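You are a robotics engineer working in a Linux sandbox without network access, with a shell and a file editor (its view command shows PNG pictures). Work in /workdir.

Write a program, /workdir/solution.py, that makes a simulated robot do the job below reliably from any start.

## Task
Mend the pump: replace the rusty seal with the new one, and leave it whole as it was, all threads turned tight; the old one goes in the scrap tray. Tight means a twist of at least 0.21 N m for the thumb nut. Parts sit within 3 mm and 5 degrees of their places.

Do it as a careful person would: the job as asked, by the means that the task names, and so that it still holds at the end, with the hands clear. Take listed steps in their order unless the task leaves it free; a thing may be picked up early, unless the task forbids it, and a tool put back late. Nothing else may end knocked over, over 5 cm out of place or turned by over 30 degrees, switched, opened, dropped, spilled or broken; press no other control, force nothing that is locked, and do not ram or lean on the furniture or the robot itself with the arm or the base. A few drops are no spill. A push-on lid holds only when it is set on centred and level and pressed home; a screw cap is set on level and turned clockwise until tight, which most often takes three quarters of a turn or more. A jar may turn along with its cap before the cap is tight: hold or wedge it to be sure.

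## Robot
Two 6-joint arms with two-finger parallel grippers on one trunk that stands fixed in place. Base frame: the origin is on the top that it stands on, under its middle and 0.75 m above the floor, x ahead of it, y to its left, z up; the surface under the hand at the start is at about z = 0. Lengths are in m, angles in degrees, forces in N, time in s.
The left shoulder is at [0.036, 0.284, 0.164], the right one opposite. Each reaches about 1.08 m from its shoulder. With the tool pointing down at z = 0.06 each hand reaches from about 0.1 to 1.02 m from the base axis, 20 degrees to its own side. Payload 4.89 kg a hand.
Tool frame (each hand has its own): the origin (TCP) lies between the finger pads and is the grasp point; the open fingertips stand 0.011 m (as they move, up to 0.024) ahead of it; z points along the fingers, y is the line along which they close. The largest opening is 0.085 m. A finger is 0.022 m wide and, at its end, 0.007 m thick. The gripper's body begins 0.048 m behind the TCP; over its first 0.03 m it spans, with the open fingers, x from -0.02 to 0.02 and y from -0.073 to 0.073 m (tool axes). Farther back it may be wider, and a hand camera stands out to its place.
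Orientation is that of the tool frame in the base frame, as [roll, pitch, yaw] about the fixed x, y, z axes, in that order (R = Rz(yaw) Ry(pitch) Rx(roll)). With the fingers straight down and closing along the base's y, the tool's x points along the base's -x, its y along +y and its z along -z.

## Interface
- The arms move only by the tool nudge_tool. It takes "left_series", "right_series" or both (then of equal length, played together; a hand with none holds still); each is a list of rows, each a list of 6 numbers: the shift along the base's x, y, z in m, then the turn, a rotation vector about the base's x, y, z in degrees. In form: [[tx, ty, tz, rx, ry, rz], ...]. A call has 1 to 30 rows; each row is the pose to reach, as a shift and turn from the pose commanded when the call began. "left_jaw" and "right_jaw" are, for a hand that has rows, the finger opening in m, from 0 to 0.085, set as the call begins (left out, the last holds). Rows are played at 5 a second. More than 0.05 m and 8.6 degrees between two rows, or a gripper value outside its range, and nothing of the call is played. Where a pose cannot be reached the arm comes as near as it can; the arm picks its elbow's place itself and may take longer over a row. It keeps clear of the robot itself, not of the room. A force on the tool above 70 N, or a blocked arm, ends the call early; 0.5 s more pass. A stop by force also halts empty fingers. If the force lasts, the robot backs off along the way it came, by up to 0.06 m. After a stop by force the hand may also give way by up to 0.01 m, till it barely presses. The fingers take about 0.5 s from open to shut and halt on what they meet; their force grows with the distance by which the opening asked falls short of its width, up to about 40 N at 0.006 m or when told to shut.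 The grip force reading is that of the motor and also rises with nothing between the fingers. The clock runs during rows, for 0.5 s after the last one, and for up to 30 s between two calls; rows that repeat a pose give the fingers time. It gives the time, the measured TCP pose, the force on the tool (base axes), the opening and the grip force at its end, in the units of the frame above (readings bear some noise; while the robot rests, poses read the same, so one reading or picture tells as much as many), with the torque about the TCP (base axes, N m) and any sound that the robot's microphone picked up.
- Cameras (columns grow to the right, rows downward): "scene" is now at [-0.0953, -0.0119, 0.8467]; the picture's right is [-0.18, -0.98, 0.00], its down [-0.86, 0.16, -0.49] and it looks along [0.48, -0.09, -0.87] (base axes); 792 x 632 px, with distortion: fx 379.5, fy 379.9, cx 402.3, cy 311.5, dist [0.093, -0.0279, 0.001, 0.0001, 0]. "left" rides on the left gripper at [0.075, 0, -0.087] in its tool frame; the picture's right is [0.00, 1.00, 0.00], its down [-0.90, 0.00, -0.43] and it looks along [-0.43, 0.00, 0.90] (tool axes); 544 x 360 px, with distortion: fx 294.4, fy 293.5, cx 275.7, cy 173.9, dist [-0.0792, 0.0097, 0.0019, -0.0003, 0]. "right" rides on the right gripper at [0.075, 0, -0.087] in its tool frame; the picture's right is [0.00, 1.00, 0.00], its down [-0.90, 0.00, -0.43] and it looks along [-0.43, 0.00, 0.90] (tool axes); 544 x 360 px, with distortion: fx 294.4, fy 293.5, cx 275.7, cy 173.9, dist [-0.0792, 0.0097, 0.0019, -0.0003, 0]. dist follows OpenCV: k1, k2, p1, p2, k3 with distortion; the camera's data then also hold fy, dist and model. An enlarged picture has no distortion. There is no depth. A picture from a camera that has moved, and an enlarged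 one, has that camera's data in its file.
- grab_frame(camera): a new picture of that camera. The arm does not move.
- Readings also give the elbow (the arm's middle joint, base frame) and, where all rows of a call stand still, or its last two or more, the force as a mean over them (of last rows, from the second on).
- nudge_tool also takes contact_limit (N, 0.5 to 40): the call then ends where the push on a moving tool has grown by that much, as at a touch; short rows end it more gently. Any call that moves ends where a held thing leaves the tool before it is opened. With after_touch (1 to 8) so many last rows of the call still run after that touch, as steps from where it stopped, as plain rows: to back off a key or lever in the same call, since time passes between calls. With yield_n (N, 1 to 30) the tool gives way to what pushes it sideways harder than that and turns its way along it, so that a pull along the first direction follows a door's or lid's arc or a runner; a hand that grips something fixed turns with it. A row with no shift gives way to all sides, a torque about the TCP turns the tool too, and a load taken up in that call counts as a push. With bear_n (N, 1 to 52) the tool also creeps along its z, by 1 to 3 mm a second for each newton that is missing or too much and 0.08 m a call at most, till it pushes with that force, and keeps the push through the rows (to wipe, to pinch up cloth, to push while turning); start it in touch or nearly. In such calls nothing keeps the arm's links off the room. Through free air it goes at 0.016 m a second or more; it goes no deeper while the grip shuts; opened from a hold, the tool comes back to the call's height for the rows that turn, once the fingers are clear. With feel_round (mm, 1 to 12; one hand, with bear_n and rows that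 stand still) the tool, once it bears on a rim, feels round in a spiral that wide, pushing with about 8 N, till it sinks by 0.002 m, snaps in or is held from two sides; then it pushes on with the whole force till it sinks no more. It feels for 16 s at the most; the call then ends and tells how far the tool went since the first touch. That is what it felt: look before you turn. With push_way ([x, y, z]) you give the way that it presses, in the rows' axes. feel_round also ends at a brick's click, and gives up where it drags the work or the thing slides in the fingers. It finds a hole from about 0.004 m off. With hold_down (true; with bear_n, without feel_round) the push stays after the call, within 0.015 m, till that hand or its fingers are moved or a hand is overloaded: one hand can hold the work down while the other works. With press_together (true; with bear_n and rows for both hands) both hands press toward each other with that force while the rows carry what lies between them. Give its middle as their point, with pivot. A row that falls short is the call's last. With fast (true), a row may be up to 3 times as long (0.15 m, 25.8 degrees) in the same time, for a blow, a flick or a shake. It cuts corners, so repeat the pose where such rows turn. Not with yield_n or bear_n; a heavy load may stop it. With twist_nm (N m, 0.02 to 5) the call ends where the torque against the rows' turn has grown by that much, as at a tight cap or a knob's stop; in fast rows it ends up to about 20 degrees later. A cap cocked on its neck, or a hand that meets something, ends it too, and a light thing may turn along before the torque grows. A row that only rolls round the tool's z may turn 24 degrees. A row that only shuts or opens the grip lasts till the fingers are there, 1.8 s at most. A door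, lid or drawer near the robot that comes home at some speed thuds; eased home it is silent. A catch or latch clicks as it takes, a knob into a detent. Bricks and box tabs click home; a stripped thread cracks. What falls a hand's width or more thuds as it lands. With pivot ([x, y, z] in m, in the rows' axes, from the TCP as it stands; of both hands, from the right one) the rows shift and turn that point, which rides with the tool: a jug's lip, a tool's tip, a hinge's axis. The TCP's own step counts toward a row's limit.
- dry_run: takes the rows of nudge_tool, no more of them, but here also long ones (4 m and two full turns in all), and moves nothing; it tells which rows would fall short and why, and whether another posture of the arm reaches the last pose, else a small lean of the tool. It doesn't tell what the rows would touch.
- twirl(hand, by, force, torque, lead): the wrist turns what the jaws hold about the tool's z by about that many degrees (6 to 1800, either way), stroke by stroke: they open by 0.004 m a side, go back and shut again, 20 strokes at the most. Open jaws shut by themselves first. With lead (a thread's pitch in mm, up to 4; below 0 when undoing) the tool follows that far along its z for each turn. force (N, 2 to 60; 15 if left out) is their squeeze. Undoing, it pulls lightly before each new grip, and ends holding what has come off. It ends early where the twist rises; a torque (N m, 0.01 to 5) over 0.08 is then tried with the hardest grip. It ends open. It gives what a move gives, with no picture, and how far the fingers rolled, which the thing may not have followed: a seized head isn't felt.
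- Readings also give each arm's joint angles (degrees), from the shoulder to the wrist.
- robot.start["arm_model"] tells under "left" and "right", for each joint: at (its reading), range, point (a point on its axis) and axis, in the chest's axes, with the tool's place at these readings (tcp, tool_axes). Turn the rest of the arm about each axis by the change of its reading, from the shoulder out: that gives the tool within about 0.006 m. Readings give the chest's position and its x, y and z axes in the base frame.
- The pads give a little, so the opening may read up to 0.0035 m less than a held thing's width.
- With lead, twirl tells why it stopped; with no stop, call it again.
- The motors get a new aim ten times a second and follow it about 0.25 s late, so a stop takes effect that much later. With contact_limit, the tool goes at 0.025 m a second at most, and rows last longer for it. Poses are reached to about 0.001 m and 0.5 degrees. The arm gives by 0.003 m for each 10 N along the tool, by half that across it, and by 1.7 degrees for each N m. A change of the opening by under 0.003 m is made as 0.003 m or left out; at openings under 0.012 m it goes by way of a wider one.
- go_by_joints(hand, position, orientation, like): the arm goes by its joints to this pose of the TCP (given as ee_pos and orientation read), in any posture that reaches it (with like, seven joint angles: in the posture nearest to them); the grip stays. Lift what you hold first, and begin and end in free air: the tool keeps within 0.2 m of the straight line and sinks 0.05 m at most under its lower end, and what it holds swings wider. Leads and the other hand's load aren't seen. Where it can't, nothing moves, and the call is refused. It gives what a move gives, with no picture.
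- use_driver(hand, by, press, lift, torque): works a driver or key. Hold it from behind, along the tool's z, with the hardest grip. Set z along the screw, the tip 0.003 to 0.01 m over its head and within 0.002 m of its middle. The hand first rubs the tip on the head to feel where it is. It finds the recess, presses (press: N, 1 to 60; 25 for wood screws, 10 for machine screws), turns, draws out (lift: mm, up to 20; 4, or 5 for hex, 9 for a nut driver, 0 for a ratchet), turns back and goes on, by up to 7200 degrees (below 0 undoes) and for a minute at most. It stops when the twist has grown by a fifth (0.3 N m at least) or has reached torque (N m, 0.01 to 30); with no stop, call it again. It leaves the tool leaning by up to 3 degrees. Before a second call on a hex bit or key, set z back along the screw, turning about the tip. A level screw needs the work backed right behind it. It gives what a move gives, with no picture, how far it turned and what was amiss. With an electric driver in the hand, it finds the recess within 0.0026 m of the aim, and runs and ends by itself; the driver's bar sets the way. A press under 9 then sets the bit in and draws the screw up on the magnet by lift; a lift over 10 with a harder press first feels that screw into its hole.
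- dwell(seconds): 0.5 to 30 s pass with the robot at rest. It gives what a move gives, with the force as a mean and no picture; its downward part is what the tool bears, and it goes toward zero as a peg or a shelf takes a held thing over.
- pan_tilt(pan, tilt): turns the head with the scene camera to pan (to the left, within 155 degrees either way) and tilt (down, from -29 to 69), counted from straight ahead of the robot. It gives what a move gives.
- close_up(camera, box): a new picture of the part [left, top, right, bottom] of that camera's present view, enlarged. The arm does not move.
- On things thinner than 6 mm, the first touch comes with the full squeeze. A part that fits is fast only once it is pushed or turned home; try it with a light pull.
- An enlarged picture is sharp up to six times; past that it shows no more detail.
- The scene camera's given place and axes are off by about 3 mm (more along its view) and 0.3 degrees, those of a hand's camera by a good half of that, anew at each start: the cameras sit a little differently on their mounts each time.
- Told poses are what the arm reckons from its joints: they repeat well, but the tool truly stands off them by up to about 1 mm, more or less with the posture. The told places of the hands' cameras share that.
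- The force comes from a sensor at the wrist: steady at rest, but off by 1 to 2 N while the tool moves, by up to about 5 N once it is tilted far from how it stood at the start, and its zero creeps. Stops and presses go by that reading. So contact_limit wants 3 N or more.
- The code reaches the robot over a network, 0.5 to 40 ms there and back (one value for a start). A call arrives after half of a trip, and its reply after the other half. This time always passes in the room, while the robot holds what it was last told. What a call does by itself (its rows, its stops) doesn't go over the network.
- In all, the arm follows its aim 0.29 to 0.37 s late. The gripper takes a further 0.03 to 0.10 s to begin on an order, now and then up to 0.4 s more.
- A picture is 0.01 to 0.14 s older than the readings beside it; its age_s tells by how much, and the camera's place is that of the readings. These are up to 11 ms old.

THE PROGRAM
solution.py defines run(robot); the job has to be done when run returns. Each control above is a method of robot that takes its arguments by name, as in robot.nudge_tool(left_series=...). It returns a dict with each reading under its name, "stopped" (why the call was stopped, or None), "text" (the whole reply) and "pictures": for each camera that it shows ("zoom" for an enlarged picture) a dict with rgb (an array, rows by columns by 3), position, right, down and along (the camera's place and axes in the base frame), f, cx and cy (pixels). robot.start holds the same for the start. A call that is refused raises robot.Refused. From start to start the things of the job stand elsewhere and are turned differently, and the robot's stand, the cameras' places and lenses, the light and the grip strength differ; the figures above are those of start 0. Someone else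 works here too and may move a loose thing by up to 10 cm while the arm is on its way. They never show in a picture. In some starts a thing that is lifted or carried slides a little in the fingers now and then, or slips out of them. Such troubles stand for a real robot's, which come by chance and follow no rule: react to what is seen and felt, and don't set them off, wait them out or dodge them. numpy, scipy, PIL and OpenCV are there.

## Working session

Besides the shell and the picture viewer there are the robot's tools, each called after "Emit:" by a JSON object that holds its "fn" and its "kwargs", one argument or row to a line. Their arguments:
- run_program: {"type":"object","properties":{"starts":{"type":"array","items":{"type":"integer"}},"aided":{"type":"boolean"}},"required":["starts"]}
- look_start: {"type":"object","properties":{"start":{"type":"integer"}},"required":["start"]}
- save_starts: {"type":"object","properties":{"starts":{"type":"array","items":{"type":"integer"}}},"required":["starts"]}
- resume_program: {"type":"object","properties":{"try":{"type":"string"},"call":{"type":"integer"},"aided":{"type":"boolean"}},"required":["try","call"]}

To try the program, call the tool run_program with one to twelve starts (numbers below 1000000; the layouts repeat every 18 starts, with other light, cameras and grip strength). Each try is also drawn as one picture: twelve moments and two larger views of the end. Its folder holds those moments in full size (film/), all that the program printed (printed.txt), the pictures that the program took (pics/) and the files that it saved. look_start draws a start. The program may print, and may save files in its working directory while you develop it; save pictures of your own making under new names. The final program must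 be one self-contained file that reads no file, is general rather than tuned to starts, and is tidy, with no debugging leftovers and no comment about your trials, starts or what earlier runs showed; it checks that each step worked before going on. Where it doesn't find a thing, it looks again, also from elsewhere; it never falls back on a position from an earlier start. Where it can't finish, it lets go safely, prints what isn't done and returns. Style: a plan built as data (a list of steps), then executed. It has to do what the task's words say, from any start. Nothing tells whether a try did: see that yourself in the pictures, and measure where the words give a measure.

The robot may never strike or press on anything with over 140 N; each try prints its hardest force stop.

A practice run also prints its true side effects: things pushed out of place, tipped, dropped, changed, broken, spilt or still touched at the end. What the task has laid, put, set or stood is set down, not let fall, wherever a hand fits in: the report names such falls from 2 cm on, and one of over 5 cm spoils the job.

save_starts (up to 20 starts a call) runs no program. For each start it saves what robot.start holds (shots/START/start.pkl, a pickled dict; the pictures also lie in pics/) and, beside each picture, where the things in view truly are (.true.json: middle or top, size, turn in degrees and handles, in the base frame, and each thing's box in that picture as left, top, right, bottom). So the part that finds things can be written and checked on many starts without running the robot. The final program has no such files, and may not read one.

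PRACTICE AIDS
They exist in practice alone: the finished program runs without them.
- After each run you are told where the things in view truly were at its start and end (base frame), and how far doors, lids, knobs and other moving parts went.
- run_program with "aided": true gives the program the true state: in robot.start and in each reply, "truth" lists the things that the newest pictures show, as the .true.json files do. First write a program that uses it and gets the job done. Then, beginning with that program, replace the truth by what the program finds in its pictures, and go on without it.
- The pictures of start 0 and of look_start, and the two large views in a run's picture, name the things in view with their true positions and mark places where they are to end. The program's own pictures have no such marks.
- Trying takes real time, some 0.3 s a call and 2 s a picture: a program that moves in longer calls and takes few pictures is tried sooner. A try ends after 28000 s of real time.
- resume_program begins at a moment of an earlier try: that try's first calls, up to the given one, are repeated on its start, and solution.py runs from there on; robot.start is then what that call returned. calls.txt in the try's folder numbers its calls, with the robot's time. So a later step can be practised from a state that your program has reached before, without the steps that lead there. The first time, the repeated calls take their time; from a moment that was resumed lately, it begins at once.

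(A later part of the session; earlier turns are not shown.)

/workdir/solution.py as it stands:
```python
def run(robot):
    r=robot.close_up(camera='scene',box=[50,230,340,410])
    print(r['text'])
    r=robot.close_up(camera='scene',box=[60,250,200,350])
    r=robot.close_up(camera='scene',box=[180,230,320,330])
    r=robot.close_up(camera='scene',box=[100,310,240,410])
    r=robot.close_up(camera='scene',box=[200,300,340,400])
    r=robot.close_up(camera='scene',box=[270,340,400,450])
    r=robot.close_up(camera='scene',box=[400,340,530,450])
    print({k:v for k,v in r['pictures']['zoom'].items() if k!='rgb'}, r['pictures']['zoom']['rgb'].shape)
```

View /workdir/runs/003_start0/pics/001_zoom.png

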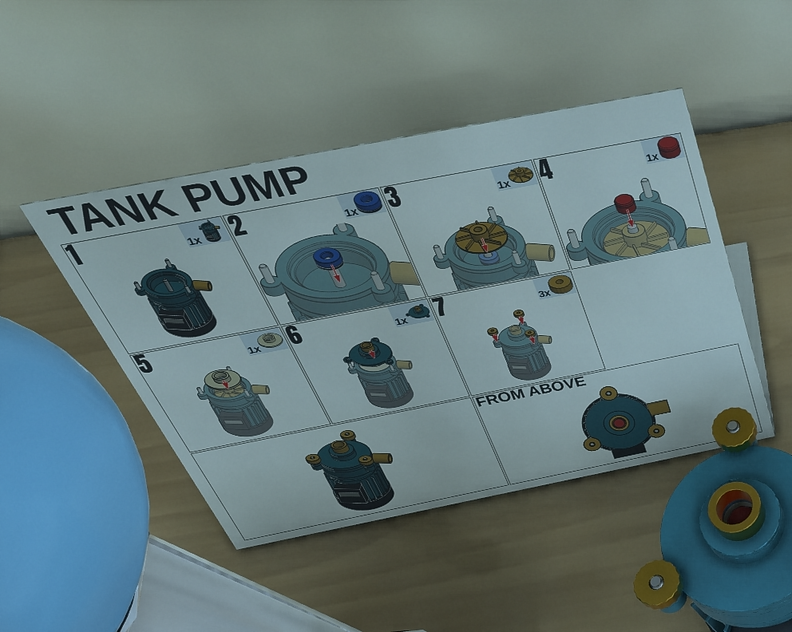

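View /workdir/runs/003_start0/pics/002_zoom.png

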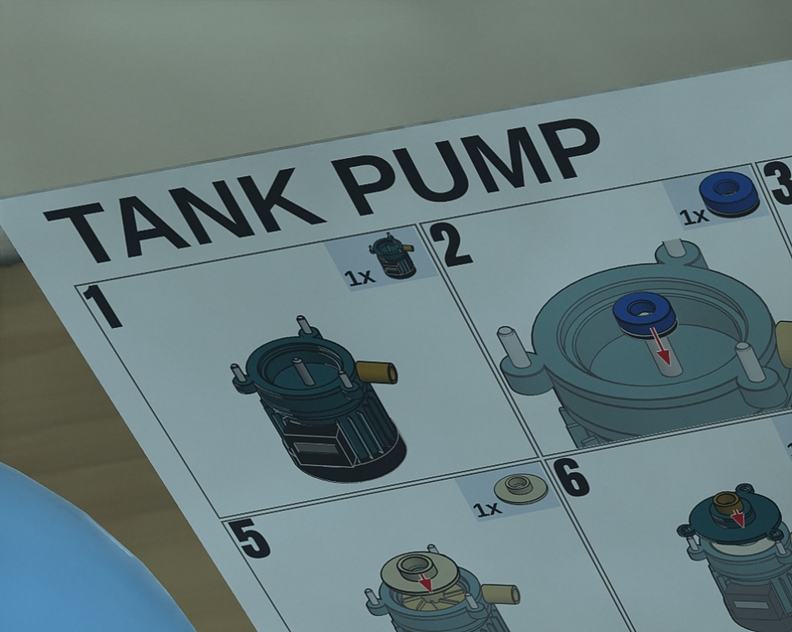

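View /workdir/runs/003_start0/pics/003_zoom.png

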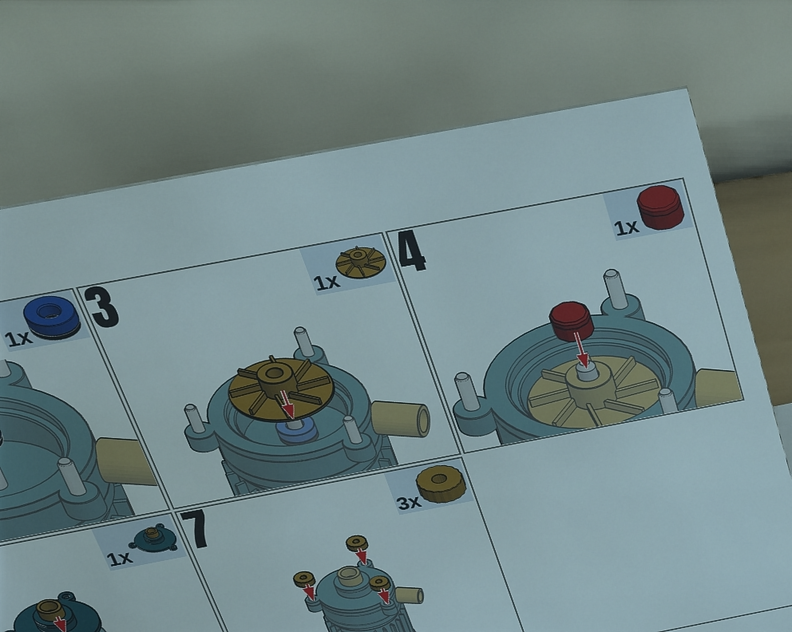

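View /workdir/runs/003_start0/pics/004_zoom.png

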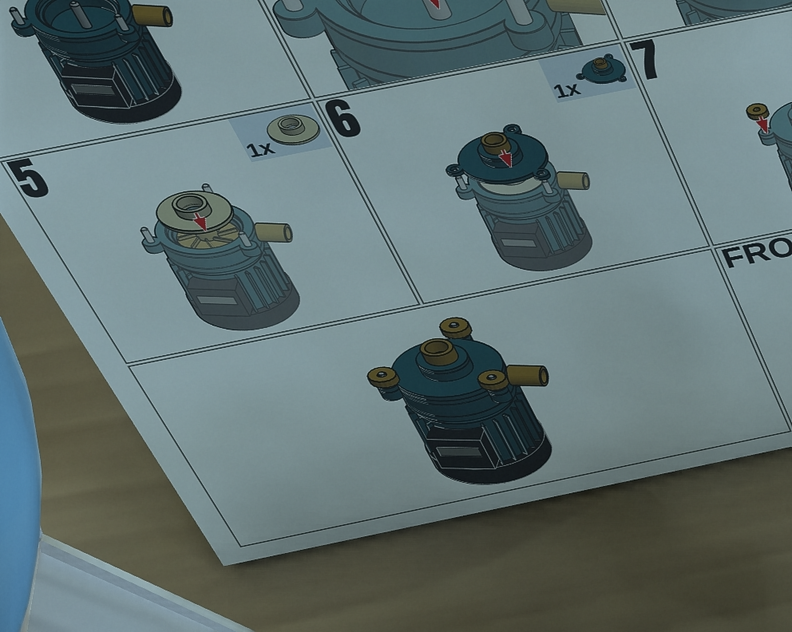

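View /workdir/runs/003_start0/pics/006_zoom.png

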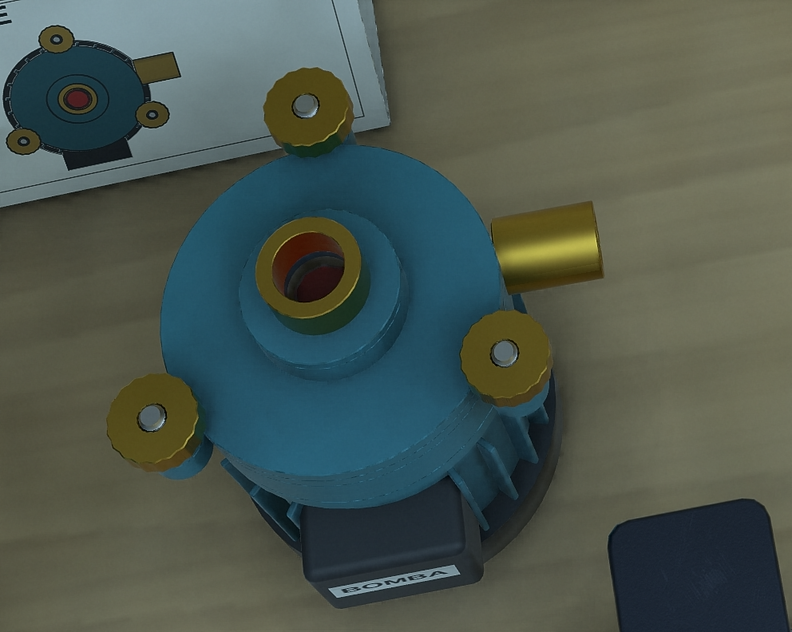

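View /workdir/runs/003_start0/film.png

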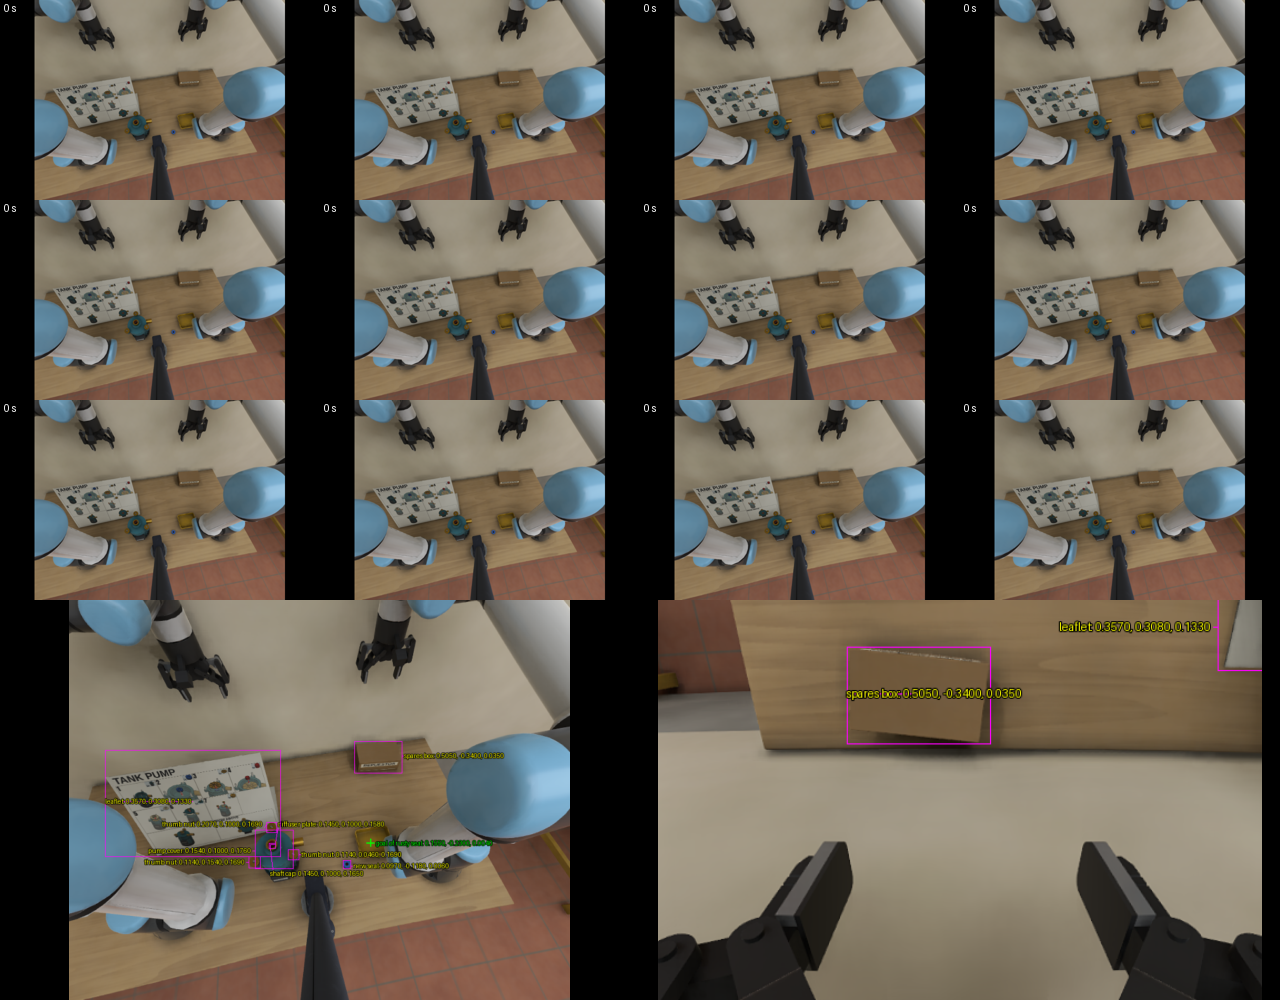

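```bash
cd /workdir; mkdir -p v; python3 -c "
import pickle,cv2,numpy as np
for k in range(3):
    ims=[]
    for s in range(6*k,6*k+6):
        d=pickle.load(open(f'shots/{s}/start.pkl','rb'))
        im=d['pictures']['scene']['rgb'][:,:,::-1].copy()
        print(s,im.shape,d['pictures']['scene']['f'],d['pictures']['scene'].get('model'),[ (d['pictures'][c]['rgb'].shape,d['pictures'][c]['f'],d['pictures'][c].get('model')) for c in ('left','right')], list(d['pictures']))
        im=cv2.resize(im,(660,520))
        cv2.putText(im,str(s),(10,30),0,1,(0,0,255),2)
        ims.append(im)
    cv2.imwrite(f'v/all{k}.png',np.vstack([np.hstack(ims[:3]),np.hstack(ims[3:])]))
"
```

```text
0 (632, 792, 3) 379.5 radial [((360, 544, 3), 294.4, 'radial'), ((360, 544, 3), 294.4, 'radial')] ['scene', 'right', 'left']
1 (632, 792, 3) 309.7 radial [((360, 544, 3), 294.4, 'radial'), ((360, 544, 3), 294.4, 'radial')] ['scene', 'right', 'left']
2 (632, 792, 3) 836.6 radial [((360, 544, 3), 294.4, 'radial'), ((360, 544, 3), 294.4, 'radial')] ['scene', 'right', 'left']
3 (632, 792, 3) 692.5 radial [((360, 544, 3), 294.4, 'radial'), ((360, 544, 3), 294.4, 'radial')] ['scene', 'right', 'left']
4 (632, 792, 3) 643.2 radial [((360, 544, 3), 294.4, 'radial'), ((360, 544, 3), 294.4, 'radial')] ['scene', 'right', 'left']
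5 (632, 792, 3) 726.6 radial [((360, 544, 3), 294.4, 'radial'), ((360, 544, 3), 294.4, 'radial')] ['scene', 'right', 'left']
6 (632, 792, 3) 743.8 radial [((360, 544, 3), 294.4, 'radial'), ((360, 544, 3), 294.4, 'radial')] ['scene', 'right', 'left']
7 (632, 792, 3) 666.6 radial [((360, 544, 3), 294.4, 'radial'), ((360, 544, 3), 294.4, 'radial')] ['scene', 'right', 'left']
8 (632, 792, 3) 617.8 radial [((360, 544, 3), 294.4, 'radial'), ((360, 544, 3), 294.4, 'radial')] ['scene', 'right', 'left']
9 (632, 792, 3) 720.1 radial [((360, 544, 3), 294.4, 'radial'), ((360, 544, 3), 294.4, 'radial')] ['scene', 'right', 'left']
10 (632, 792, 3) 831.4 radial [((360, 544, 3), 294.4, 'radial'), ((360, 544, 3), 294.4, 'radial')] ['scene', 'right', 'left']
11 (632, 792, 3) 599.9 radial [((360, 544, 3), 294.4, 'radial'), ((360, 544, 3), 294.4, 'radial')] ['scene', 'right', 'left']
12 (632, 792, 3) 610.2 radial [((360, 544, 3), 294.4, 'radial'), ((360, 544, 3), 294.4, 'radial')] ['scene', 'right', 'left']
13 (632, 792, 3) 357.6 radial [((360, 544, 3), 294.4, 'radial'), ((360, 544, 3), 294.4, 'radial')] ['scene', 'right', 'left']
14 (632, 792, 3) 788.0 radial [((360, 544, 3), 294.4, 'radial'), ((360, 544, 3), 294.4, 'radial')] ['scene', 'right', 'left']
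15 (632, 792, 3) 758.1 radial [((360, 544, 3), 294.4, 'radial'), ((360, 544, 3), 294.4, 'radial')] ['scene', 'right', 'left']
16 (632, 792, 3) 297.6 radial [((360, 544, 3), 294.4, 'radial'), ((360, 544, 3), 294.4, 'radial')] ['scene', 'right', 'left']
17 (632, 792, 3) 836.6 radial [((360, 544, 3), 294.4, 'radial'), ((360, 544, 3), 294.4, 'radial')] ['scene', 'right', 'left']
```

View /workdir/v/all0.png

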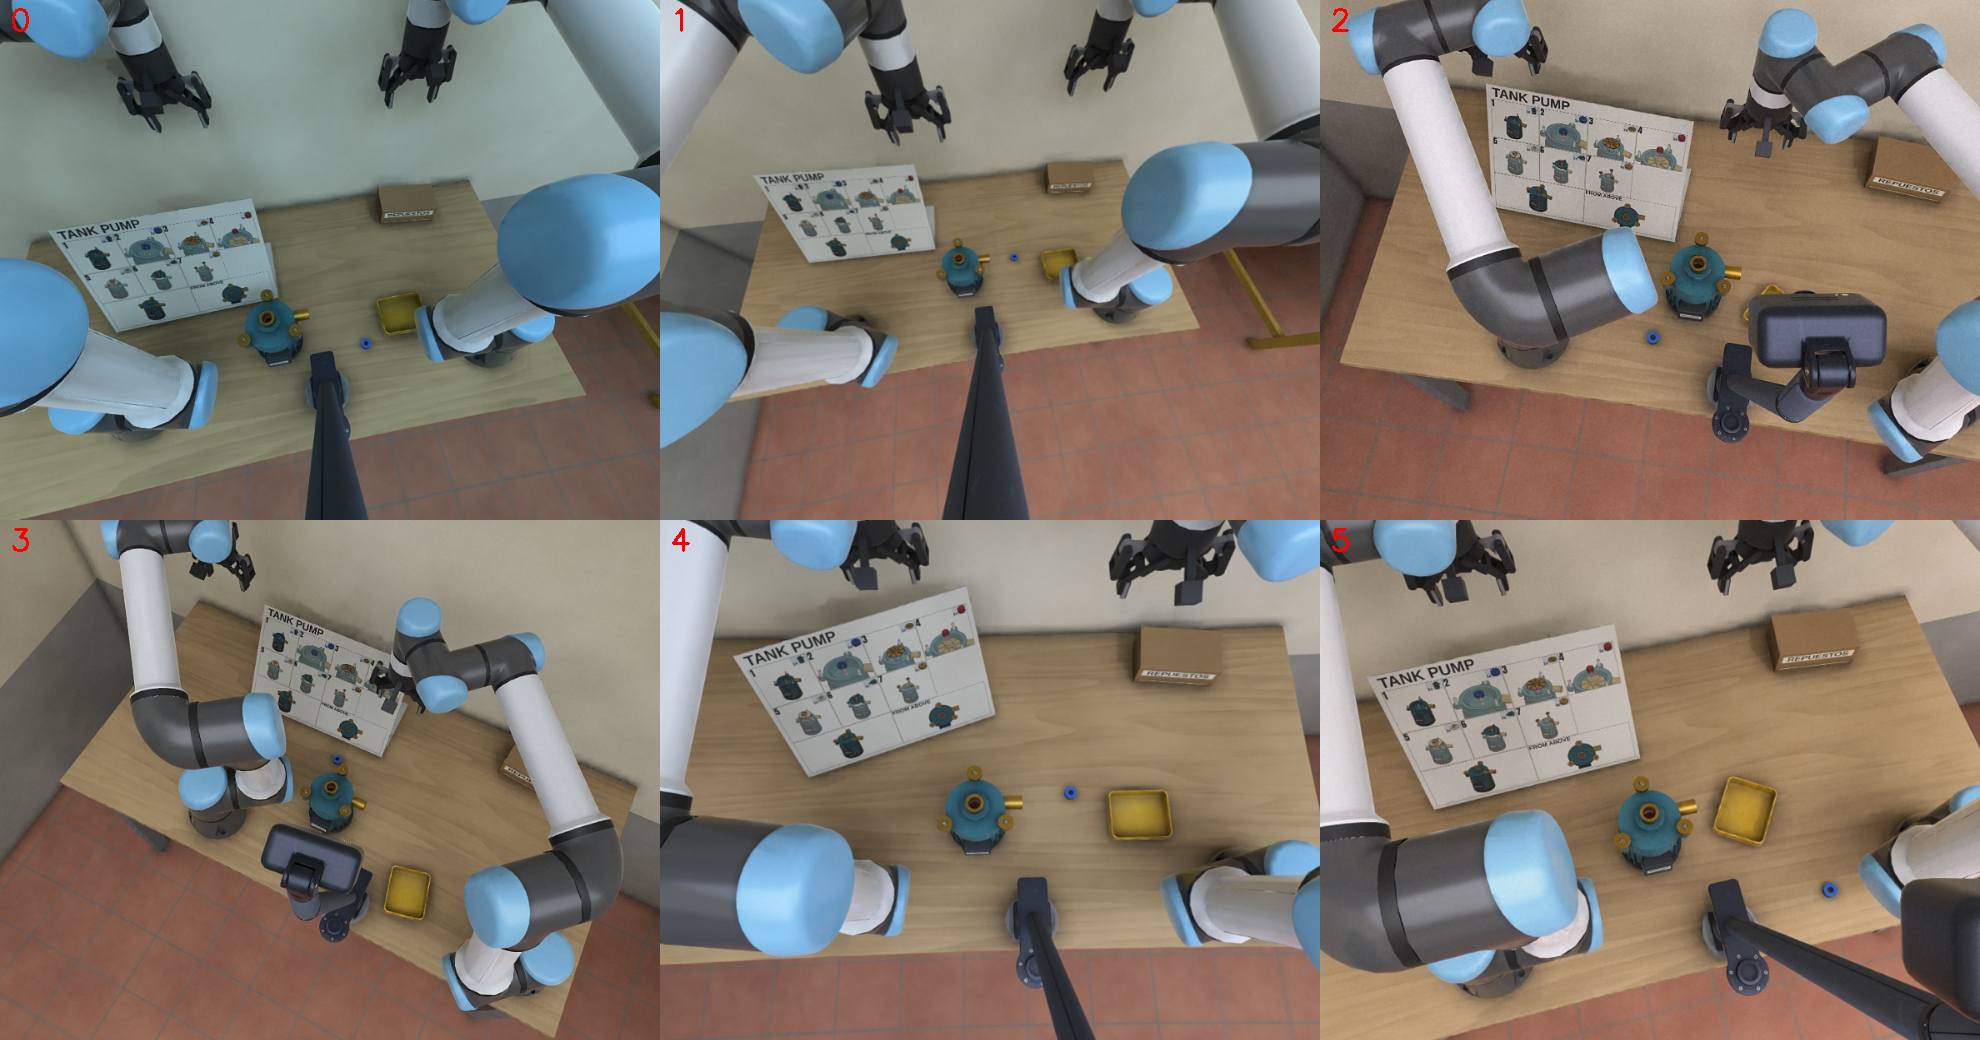

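View /workdir/v/all1.png

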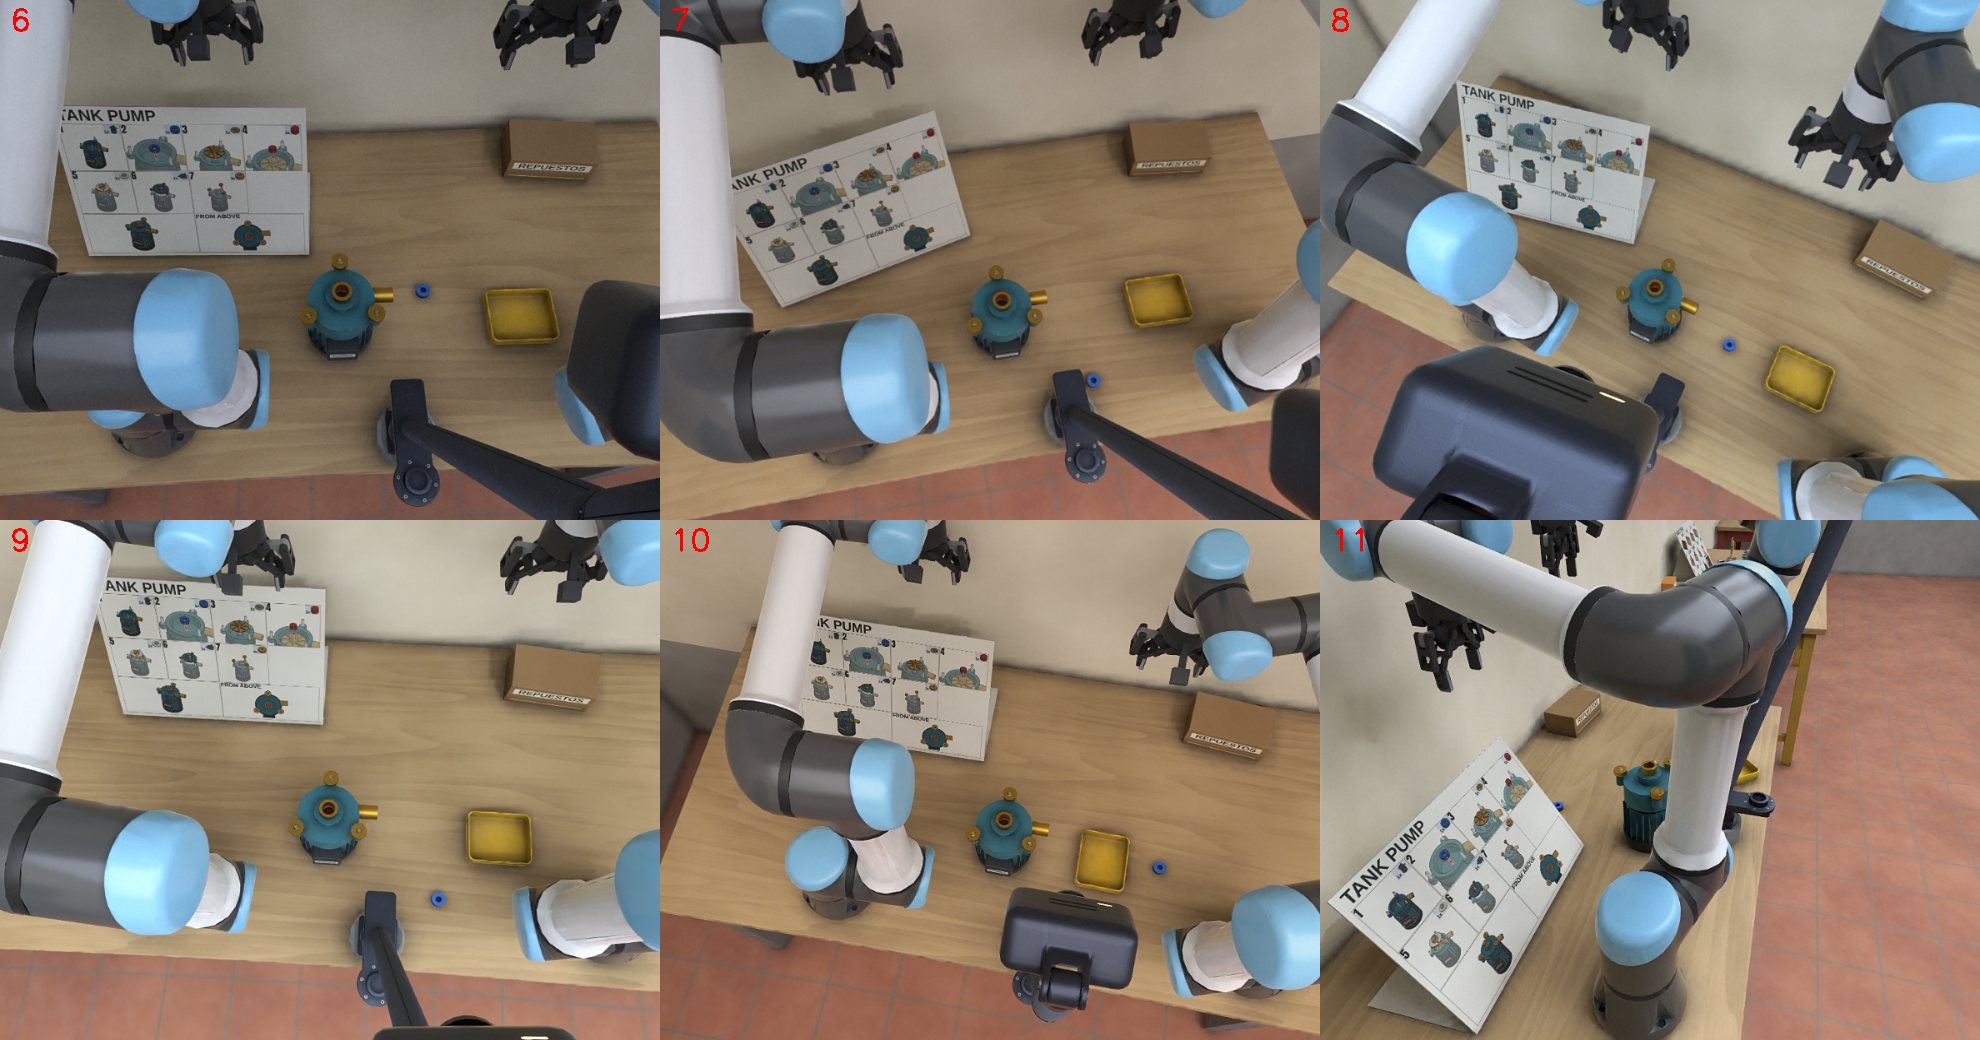

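View /workdir/v/all2.png

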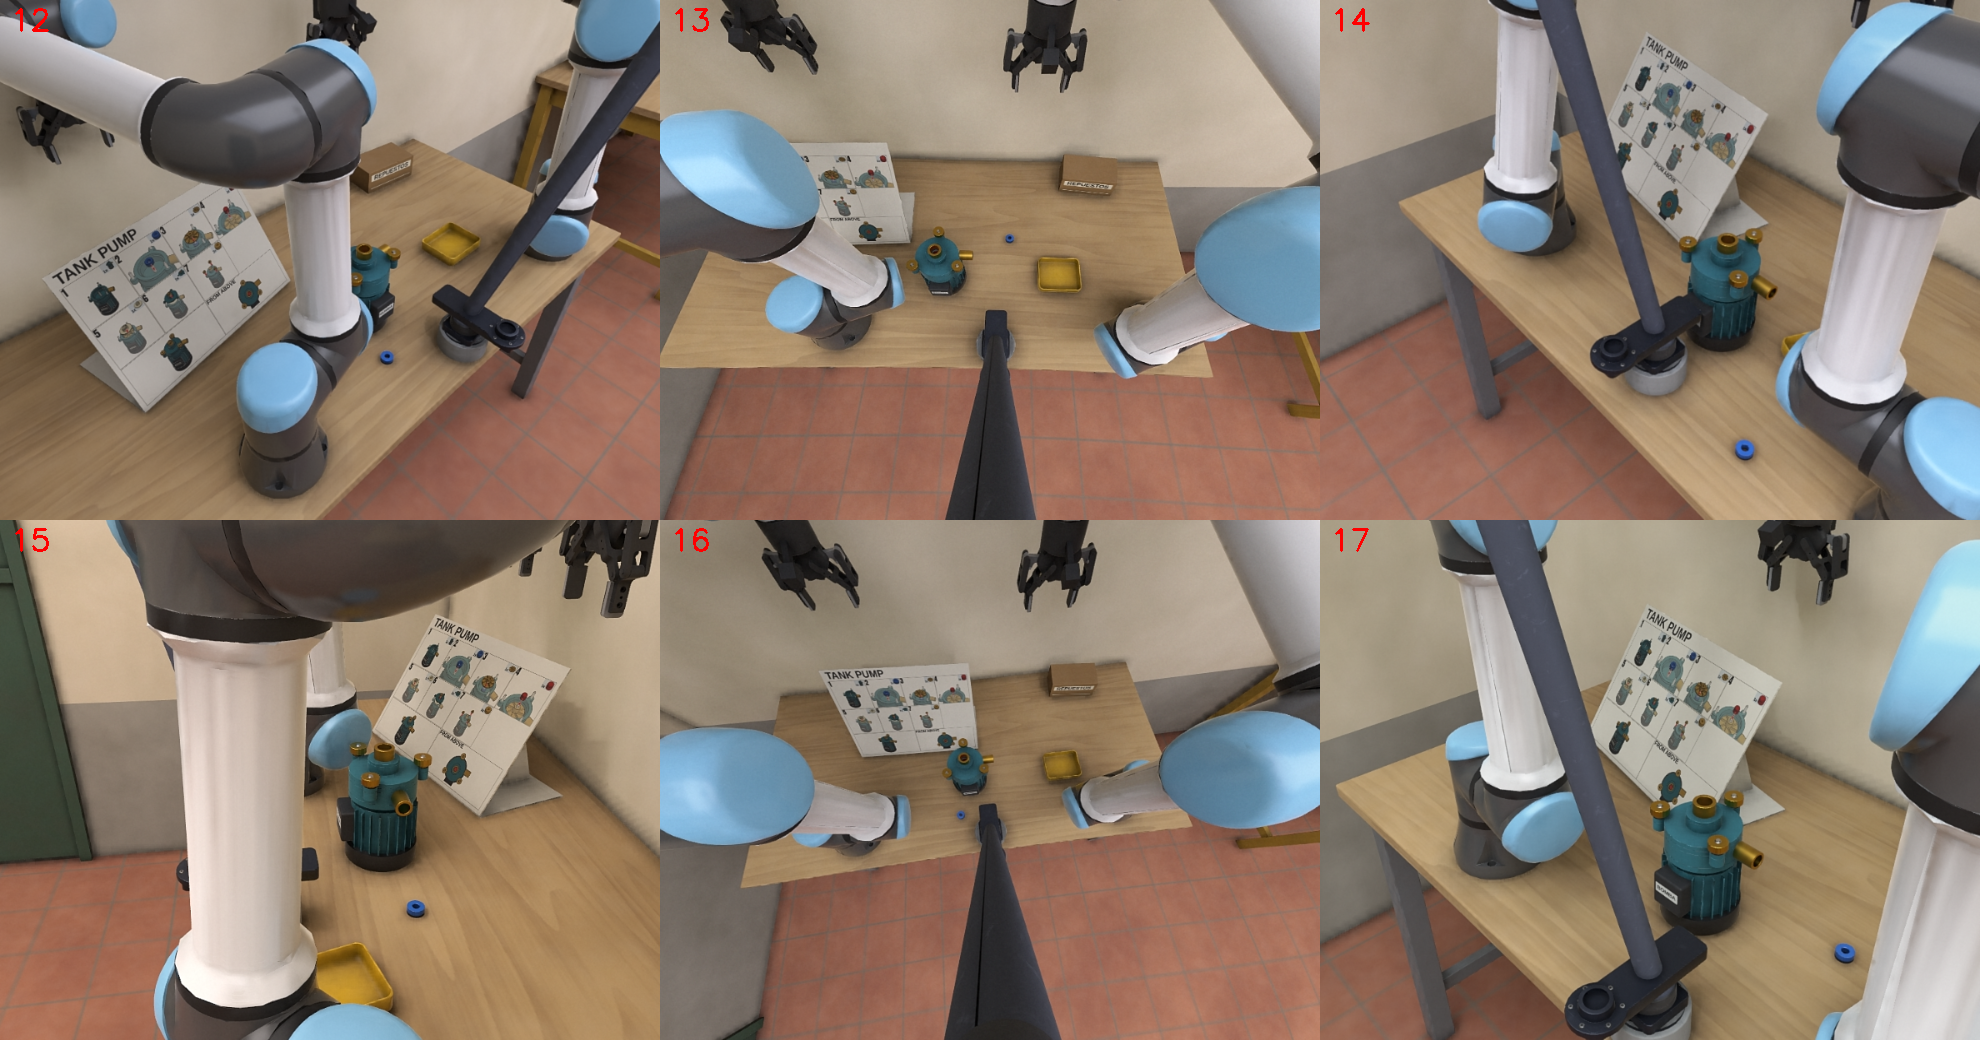

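```bash
cd /workdir; mkdir -p dev; cat > dev/lib0.py <<'E'
import numpy as np, cv2, time, pickle
from scipy.spatial.transform import Rotation as Rot

def down(yaw):
    """tool down; camera side (tool x) points to base azimuth yaw"""
    a=np.radians(yaw); c,s=np.cos(a),np.sin(a)
    return np.array([[c,s,0],[s,-c,0],[0,0,-1.0]])

class Bot:
    def __init__(s,robot):
        s.r=robot; s.last=robot.start; s.n=0
    def call(s,name,**k):
        out=getattr(s.r,name)(**k); s.n+=1
        if 'left_ee_pos' in out: s.last=out
        return out
    def pose(s,h):
        return np.array(s.last[h+'_ee_pos']),Rot.from_euler('xyz',s.last[h+'_orientation'],degrees=True).as_matrix()
    def yaw(s,h):
        R=s.pose(h)[1]; return np.degrees(np.arctan2(R[1,0],R[0,0]))
    def show(s,h,tag=''):
        l=s.last
        print(tag,'#%d t=%.1f'%(s.n,l['time']),l[h+'_ee_pos'],l[h+'_orientation'],'F',l[h+'_ft_force'],'T',l[h+'_ft_torque'],'gap',l[h+'_finger_gap'],l[h+'_finger_force'],'stop',l['stopped'],'q',l[h+'_joint angles'])
    def move(s,h,p=None,R=None,jaw=None,step=0.04,turn=8,hold=0,**k):
        p0,R0=s.pose(h)
        d=np.zeros(3) if p is None else np.array(p)-p0
        rv=np.zeros(3) if R is None else Rot.from_matrix(R@R0.T).as_rotvec(degrees=True)
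        return s.rel(h,d,rv,jaw,step,turn,hold,**k)
    def rel(s,h,d=(0,0,0),rv=(0,0,0),jaw=None,step=0.04,turn=8,hold=0,**k):
        d=np.array(d,float); rv=np.array(rv,float)
        n=max(1,int(np.ceil(max(np.linalg.norm(d)/step,np.linalg.norm(rv)/turn))))
        done=0
        while done<n:
            m=min(30-hold,n-done)
            rows=[[float(x) for x in np.r_[d,rv]*(i+1)/n] for i in range(m)]
            done+=m
            if done==n: rows+= [rows[-1]]*hold
            a={h+'_series':rows}
            if jaw is not None: a[h+'_jaw']=jaw
            out=s.call('nudge_tool',**a,**k)
            if out['stopped']: break
        return out
    def truth(s,out,names=None):
        t=out.get('truth')
        if isinstance(t,dict): t=t.get('things',t)
        for x in t or []:
            if names is None or x['name'] in names: print('   ',x['name'],x.get('centre',x.get('top')),x.get('size'),x.get('yaw'),x.get('tilt'),x.get('foot_top_z'))
E
cat > dev/e1.py <<'E'
def run(robot):
    b=Bot(robot); h='right'
    print(robot.start.get('truth'))
    t=time.time()
    o=b.move(h,[0.25,0.0,0.40],down(-135)); b.show(h); print(o['text']); print(o.keys(), o['pictures'].keys())
    o=b.move(h,[0.195,0.1,0.30],down(-90)); b.show(h)
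    o=b.call('grab_frame',camera='right'); b.truth(o); print(o['text'])
    o=b.call('close_up',camera='right',box=[170,80,380,260]); print(o['text'])
    o=b.move(h,[0.195,0.1,0.24],down(-90)); b.show(h)
    o=b.call('grab_frame',camera='right'); b.truth(o)
    o=b.call('close_up',camera='right',box=[130,60,420,300])
    o=b.move(h,[0.195,0.1,0.24],down(0)); b.show(h)
    o=b.call('grab_frame',camera='right'); b.truth(o)
    o=b.call('close_up',camera='right',box=[130,60,420,300])
    o=b.move(h,[0.195,0.1,0.24],down(90)); b.show(h)
    o=b.call('grab_frame',camera='right'); b.truth(o)
    o=b.call('grab_frame',camera='scene'); b.truth(o)
    print(time.time()-t)
E
cat dev/lib0.py dev/e1.py > solution.py
```

```text
(no output)
```

Emit:
{"fn": "run_program", "kwargs": {
  "starts": [4],
  "aided": true
}}

```text
start 4: the program ran to its end; ended at 11 s after 13 calls; force stops 0; side effects: none; picture: runs/004_start4/film.png
truly, at the start (base frame, m): new seal middle [0.258, -0.096, 0.006], turned 155.0 degrees; diffuser plate middle [0.195, 0.1, 0.158], turned -90.0 degrees; pump cover middle [0.204, 0.1, 0.176], turned -90.0 degrees; shaft cap middle [0.195, 0.1, 0.165], turned -90.0 degrees; thumb nut middle [0.257, 0.1, 0.169], turned -90.0 degrees; thumb nut middle [0.164, 0.154, 0.169], turned -90.0 degrees; thumb nut middle [0.164, 0.046, 0.169], turned -90.0 degrees; pump scrap top [0.205, -0.23, 0.004], turned -90.0 degrees; leaflet middle [0.466, 0.287, 0.133], turned -71.0 degrees
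truly, at the end (base frame, m): new seal middle [0.258, -0.096, 0.006], turned 155.0 degrees; diffuser plate middle [0.195, 0.1, 0.158], turned -90.0 degrees; pump cover middle [0.204, 0.1, 0.176], turned -90.0 degrees; shaft cap middle [0.195, 0.1, 0.165], turned -90.0 degrees; thumb nut middle [0.257, 0.1, 0.169], turned -90.0 degrees; thumb nut middle [0.164, 0.154, 0.169], turned -90.0 degrees; thumb nut middle [0.164, 0.046, 0.169], turned -90.0 degrees; pump scrap top [0.205, -0.23, 0.004], turned -90.0 degrees; spare pump motor middle [0.196, 0.089, 0.09], turned -90.0 degrees; leaflet middle [0.466, 0.287, 0.133], turned -71.0 degrees; scrap tray middle [0.205, -0.23, 0.014], turned -90.0 degrees
2, 0.02, 0.014] -90.0 0 [0.157, 0.172]
    thumb nut [0.257, 0.1, 0.169] [0.028, 0.028, 0.016] -90.0 0 [0.161, 0.177]
    thumb nut [0.164, 0.154, 0.169] [0.028, 0.028, 0.016] -90.0 0 [0.161, 0.177]
    thumb nut [0.164, 0.046, 0.169] [0.028, 0.028, 0.016] -90.0 0 [0.161, 0.177]
    pump scrap [0.205, -0.23, 0.004] [0.114, 0.094] -90.0 None None
    spare pump motor [0.196, 0.089, 0.09] [0.15, 0.142, 0.179] -90.0 0 [0.0, 0.179]
    leaflet [0.466, 0.287, 0.133] [0.42, 0.193, 0.265] -71.0 0 [0.0, 0.265]
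    scrap tray [0.205, -0.23, 0.014] [0.12, 0.1, 0.028] -90.0 0 [0.0, 0.028]
 #11 t=10.5 [0.1937, 0.1, 0.2403] [-179.8, 0.1, 56.6] F [0.6, -0.4, 0.0] T [0.07, 0.11, 0.0] gap 0.0851 0.1 stop None q [61.0, 5.7, 0.0, 99.8, 105.4, 89.8, -175.5]
    new seal [0.258, -0.096, 0.006] [0.026, 0.026, 0.012] 155.0 0 [0.0, 0.012]
    diffuser plate [0.195, 0.1, 0.158] [0.082, 0.082, 0.022] -90.0 0 [0.147, 0.169]
    pump cover [0.204, 0.1, 0.176] [0.127, 0.126, 0.044] -90.0 0 [0.154, 0.198]
    shaft cap [0.195, 0.1, 0.165] [0.02, 0.02, 0.014] -90.0 0 [0.157, 0.172]
    thumb nut [0.257, 0.1, 0.169] [0.028, 0.028, 0.016] -90.0 0 [0.161, 0.177]
    thumb nut [0.164, 0.154, 0.169] [0.028, 0.028, 0.016] -90.0 0 [0.161, 0.177]
    thumb nut [0.164, 0.046, 0.169] [0.028, 0.028, 0.016] -90.0 0 [0.161, 0.177]
    pump scrap [0.205, -0.23, 0.004] [0.114, 0.094] -90.0 None None
    spare pump motor [0.196, 0.089, 0.09] [0.15, 0.142, 0.179] -90.0 0 [0.0, 0.179]
    leaflet [0.466, 0.287, 0.133] [0.42, 0.193, 0.265] -71.0 0 [0.0, 0.265]
    scrap tray [0.205, -0.23, 0.014] [0.12, 0.1, 0.028] -90.0 0 [0.0, 0.028]
    new seal [0.258, -0.096, 0.006] [0.026, 0.026, 0.012] 155.0 0 [0.0, 0.012]
    diffuser plate [0.195, 0.1, 0.158] [0.082, 0.082, 0.022] -90.0 0 [0.147, 0.169]
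    pump cover [0.204, 0.1, 0.176] [0.127, 0.126, 0.044] -90.0 0 [0.154, 0.198]
    shaft cap [0.195, 0.1, 0.165] [0.02, 0.02, 0.014] -90.0 0 [0.157, 0.172]
    thumb nut [0.257, 0.1, 0.169] [0.028, 0.028, 0.016] -90.0 0 [0.161, 0.177]
    thumb nut [0.164, 0.154, 0.169] [0.028, 0.028, 0.016] -90.0 0 [0.161, 0.177]
    thumb nut [0.164, 0.046, 0.169] [0.028, 0.028, 0.016] -90.0 0 [0.161, 0.177]
    pump scrap [0.205, -0.23, 0.004] [0.114, 0.094] -90.0 None None
    spare pump motor [0.196, 0.089, 0.09] [0.15, 0.142, 0.179] -90.0 0 [0.0, 0.179]
    leaflet [0.466, 0.287, 0.133] [0.42, 0.193, 0.265] -71.0 0 [0.0, 0.265]
    scrap tray [0.205, -0.23, 0.014] [0.12, 0.1, 0.028] -90.0 0 [0.0, 0.028]
27.311686038970947
```

```bash
cd /workdir; d=$(ls -d runs/* | tail -1); ls $d/pics; cat $d/calls.txt
```

```text
000_left.json
000_left.png
000_right.json
000_right.png
000_scene.json
000_scene.png
003_right.json
003_right.png
004_zoom.json
004_zoom.png
007_right.json
007_right.png
008_zoom.json
008_zoom.png
010_right.json
010_right.png
011_zoom.json
011_zoom.png
014_right.json
014_right.png
015_scene.json
015_scene.png
1 2.2 s nudge_tool
2 4.0 s nudge_tool
3 4.1 s grab_frame
4 4.1 s close_up
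5 5.1 s nudge_tool
6 5.2 s grab_frame
7 5.2 s close_up
8 8.2 s nudge_tool
9 8.3 s grab_frame
10 8.3 s close_up
11 10.5 s nudge_tool
12 10.5 s grab_frame
13 10.6 s grab_frame
```

```bash
cd /workdir; d=$(ls -d runs/* | tail -1); grep -v '^    ' $d/printed.txt | cut -c1-400 | tail -n +2 | head -70
```

```text
 #1 t=2.2 [0.2495, -0.0004, 0.4002] [-179.8, 0.1, -134.9] F [0.5, -0.2, -0.8] T [0.05, 0.07, 0.01] gap 0.0851 0.1 stop None q [48.9, -6.4, 0.0, 88.2, 81.9, 90.2, 3.8]
time: 2.2
left_ee_pos: [0.5132, 0.226, 0.3926]
left_orientation: [180.0, 0.0, -180.0]
left_ft_force: [0.2, 0.1, 0.2]
left_ft_torque: [-0.02, 0.04, 0.0]
left_finger_gap: 0.0851
left_finger_force: 0.1
left_joint angles: [7.4, -2.0, 0.0, 85.3, 83.3, 90.0, 7.4]
left_elbow: [0.0442, 0.415, 0.5889]
right_ee_pos: [0.2495, -0.0004, 0.4002]
right_orientation: [-179.8, 0.1, -134.9]
right_ft_force: [0.5, -0.2, -0.8]
right_ft_torque: [0.05, 0.07, 0.01]
right_finger_gap: 0.0851
right_finger_force: 0.1
right_joint angles: [48.9, -6.4, 0.0, 88.2, 81.9, 90.2, 3.8]
right_elbow: [0.024, -0.4509, 0.5861]
right joints allow a turn about the tool's z of: [170.0, -170.0]
chest position: [-0.0001, 0.0, 0.164]
chest axes: [[1.0, 0.0, 0.0], [0.0, 1.0, 0.0], [0.0, 0.0, 1.0]]
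dict_keys(['stopped', 'text', 'time', 'left_ee_pos', 'left_orientation', 'left_ft_force', 'left_ft_torque', 'left_finger_gap', 'left_finger_force', 'left_joint angles', 'left_elbow', 'right_ee_pos', 'right_orientation', 'right_ft_force', 'right_ft_torque', 'right_finger_gap', 'right_finger_force', 'right_joint angles', 'right_elbow', "right joints allow a turn about the tool's z of", 'chest positi
 #2 t=4.0 [0.1953, 0.1007, 0.3002] [179.9, -0.1, -89.8] F [0.2, -0.5, 0.3] T [0.09, 0.01, 0.02] gap 0.0851 0.1 stop None q [61.0, 4.4, 0.0, 92.3, 96.5, 90.0, -29.2]
taken
1.95 times; it has an f, cx and cy of its own
 #5 t=5.1 [0.1958, 0.1, 0.2393] [179.8, -0.1, -90.5] F [0.2, -0.1, -0.1] T [0.02, 0.04, 0.01] gap 0.0851 0.0 stop None q [60.9, 5.9, 0.0, 99.7, 105.4, 89.9, -28.6]
 #8 t=8.2 [0.1948, 0.0999, 0.2402] [180.0, 0.2, 0.2] F [-0.1, -1.0, -0.7] T [0.16, 0.0, 0.0] gap 0.0851 0.0 stop None q [60.9, 5.8, 0.0, 99.7, 105.3, 89.8, -119.2]
 #11 t=10.5 [0.1937, 0.1, 0.2403] [-179.8, 0.1, 56.6] F [0.6, -0.4, 0.0] T [0.07, 0.11, 0.0] gap 0.0851 0.1 stop None q [61.0, 5.7, 0.0, 99.8, 105.4, 89.8, -175.5]
27.311686038970947
```

View /workdir/runs/004_start4/pics/008_zoom.png

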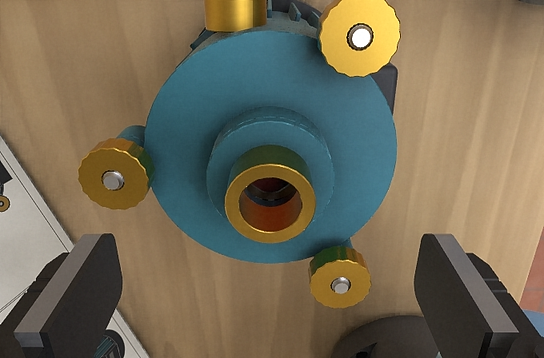

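View /workdir/runs/004_start4/pics/003_right.png

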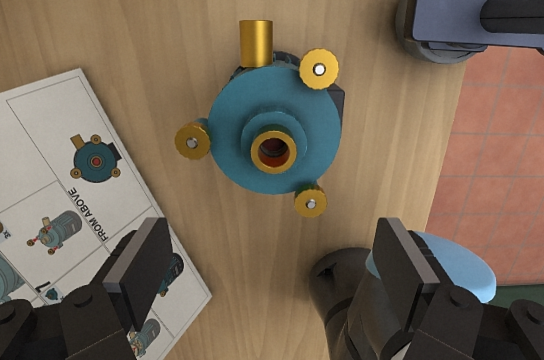

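```bash
cd /workdir; cat > dev/e2.py <<'E'
def run(robot):
    b=Bot(robot); h='right'
    N=['thumb nut','spare pump motor','pump cover']
    o=b.move(h,[0.25,0.0,0.40],down(-135))
    o=b.move(h,[0.257,0.1,0.24],down(-119),jaw=0.042,hold=1)
    o=b.move(h,[0.257,0.1,0.21],down(-119),hold=1); b.show(h)
    o=b.call('close_up',camera='right',box=[190,150,360,300])
    o=b.move(h,[0.257,0.1,0.188],down(-119),hold=1); b.show(h)
    o=b.call('close_up',camera='right',box=[190,150,360,300])
    for i in range(5):
        t=time.time()
        o=b.call('twirl',hand=h,by=-360,force=30,lead=-1.5,torque=0.6); print(o['text'].split('time:')[0], o['text'].split('chest axes')[-1]); b.show(h)
        print('real',time.time()-t)
        o=b.call('close_up',camera='right',box=[190,150,360,300]); b.truth(o,N)
        if b.last[h+'_finger_gap']<0.03: break
E
cat dev/lib0.py dev/e2.py > solution.py
```

```text
(no output)
```

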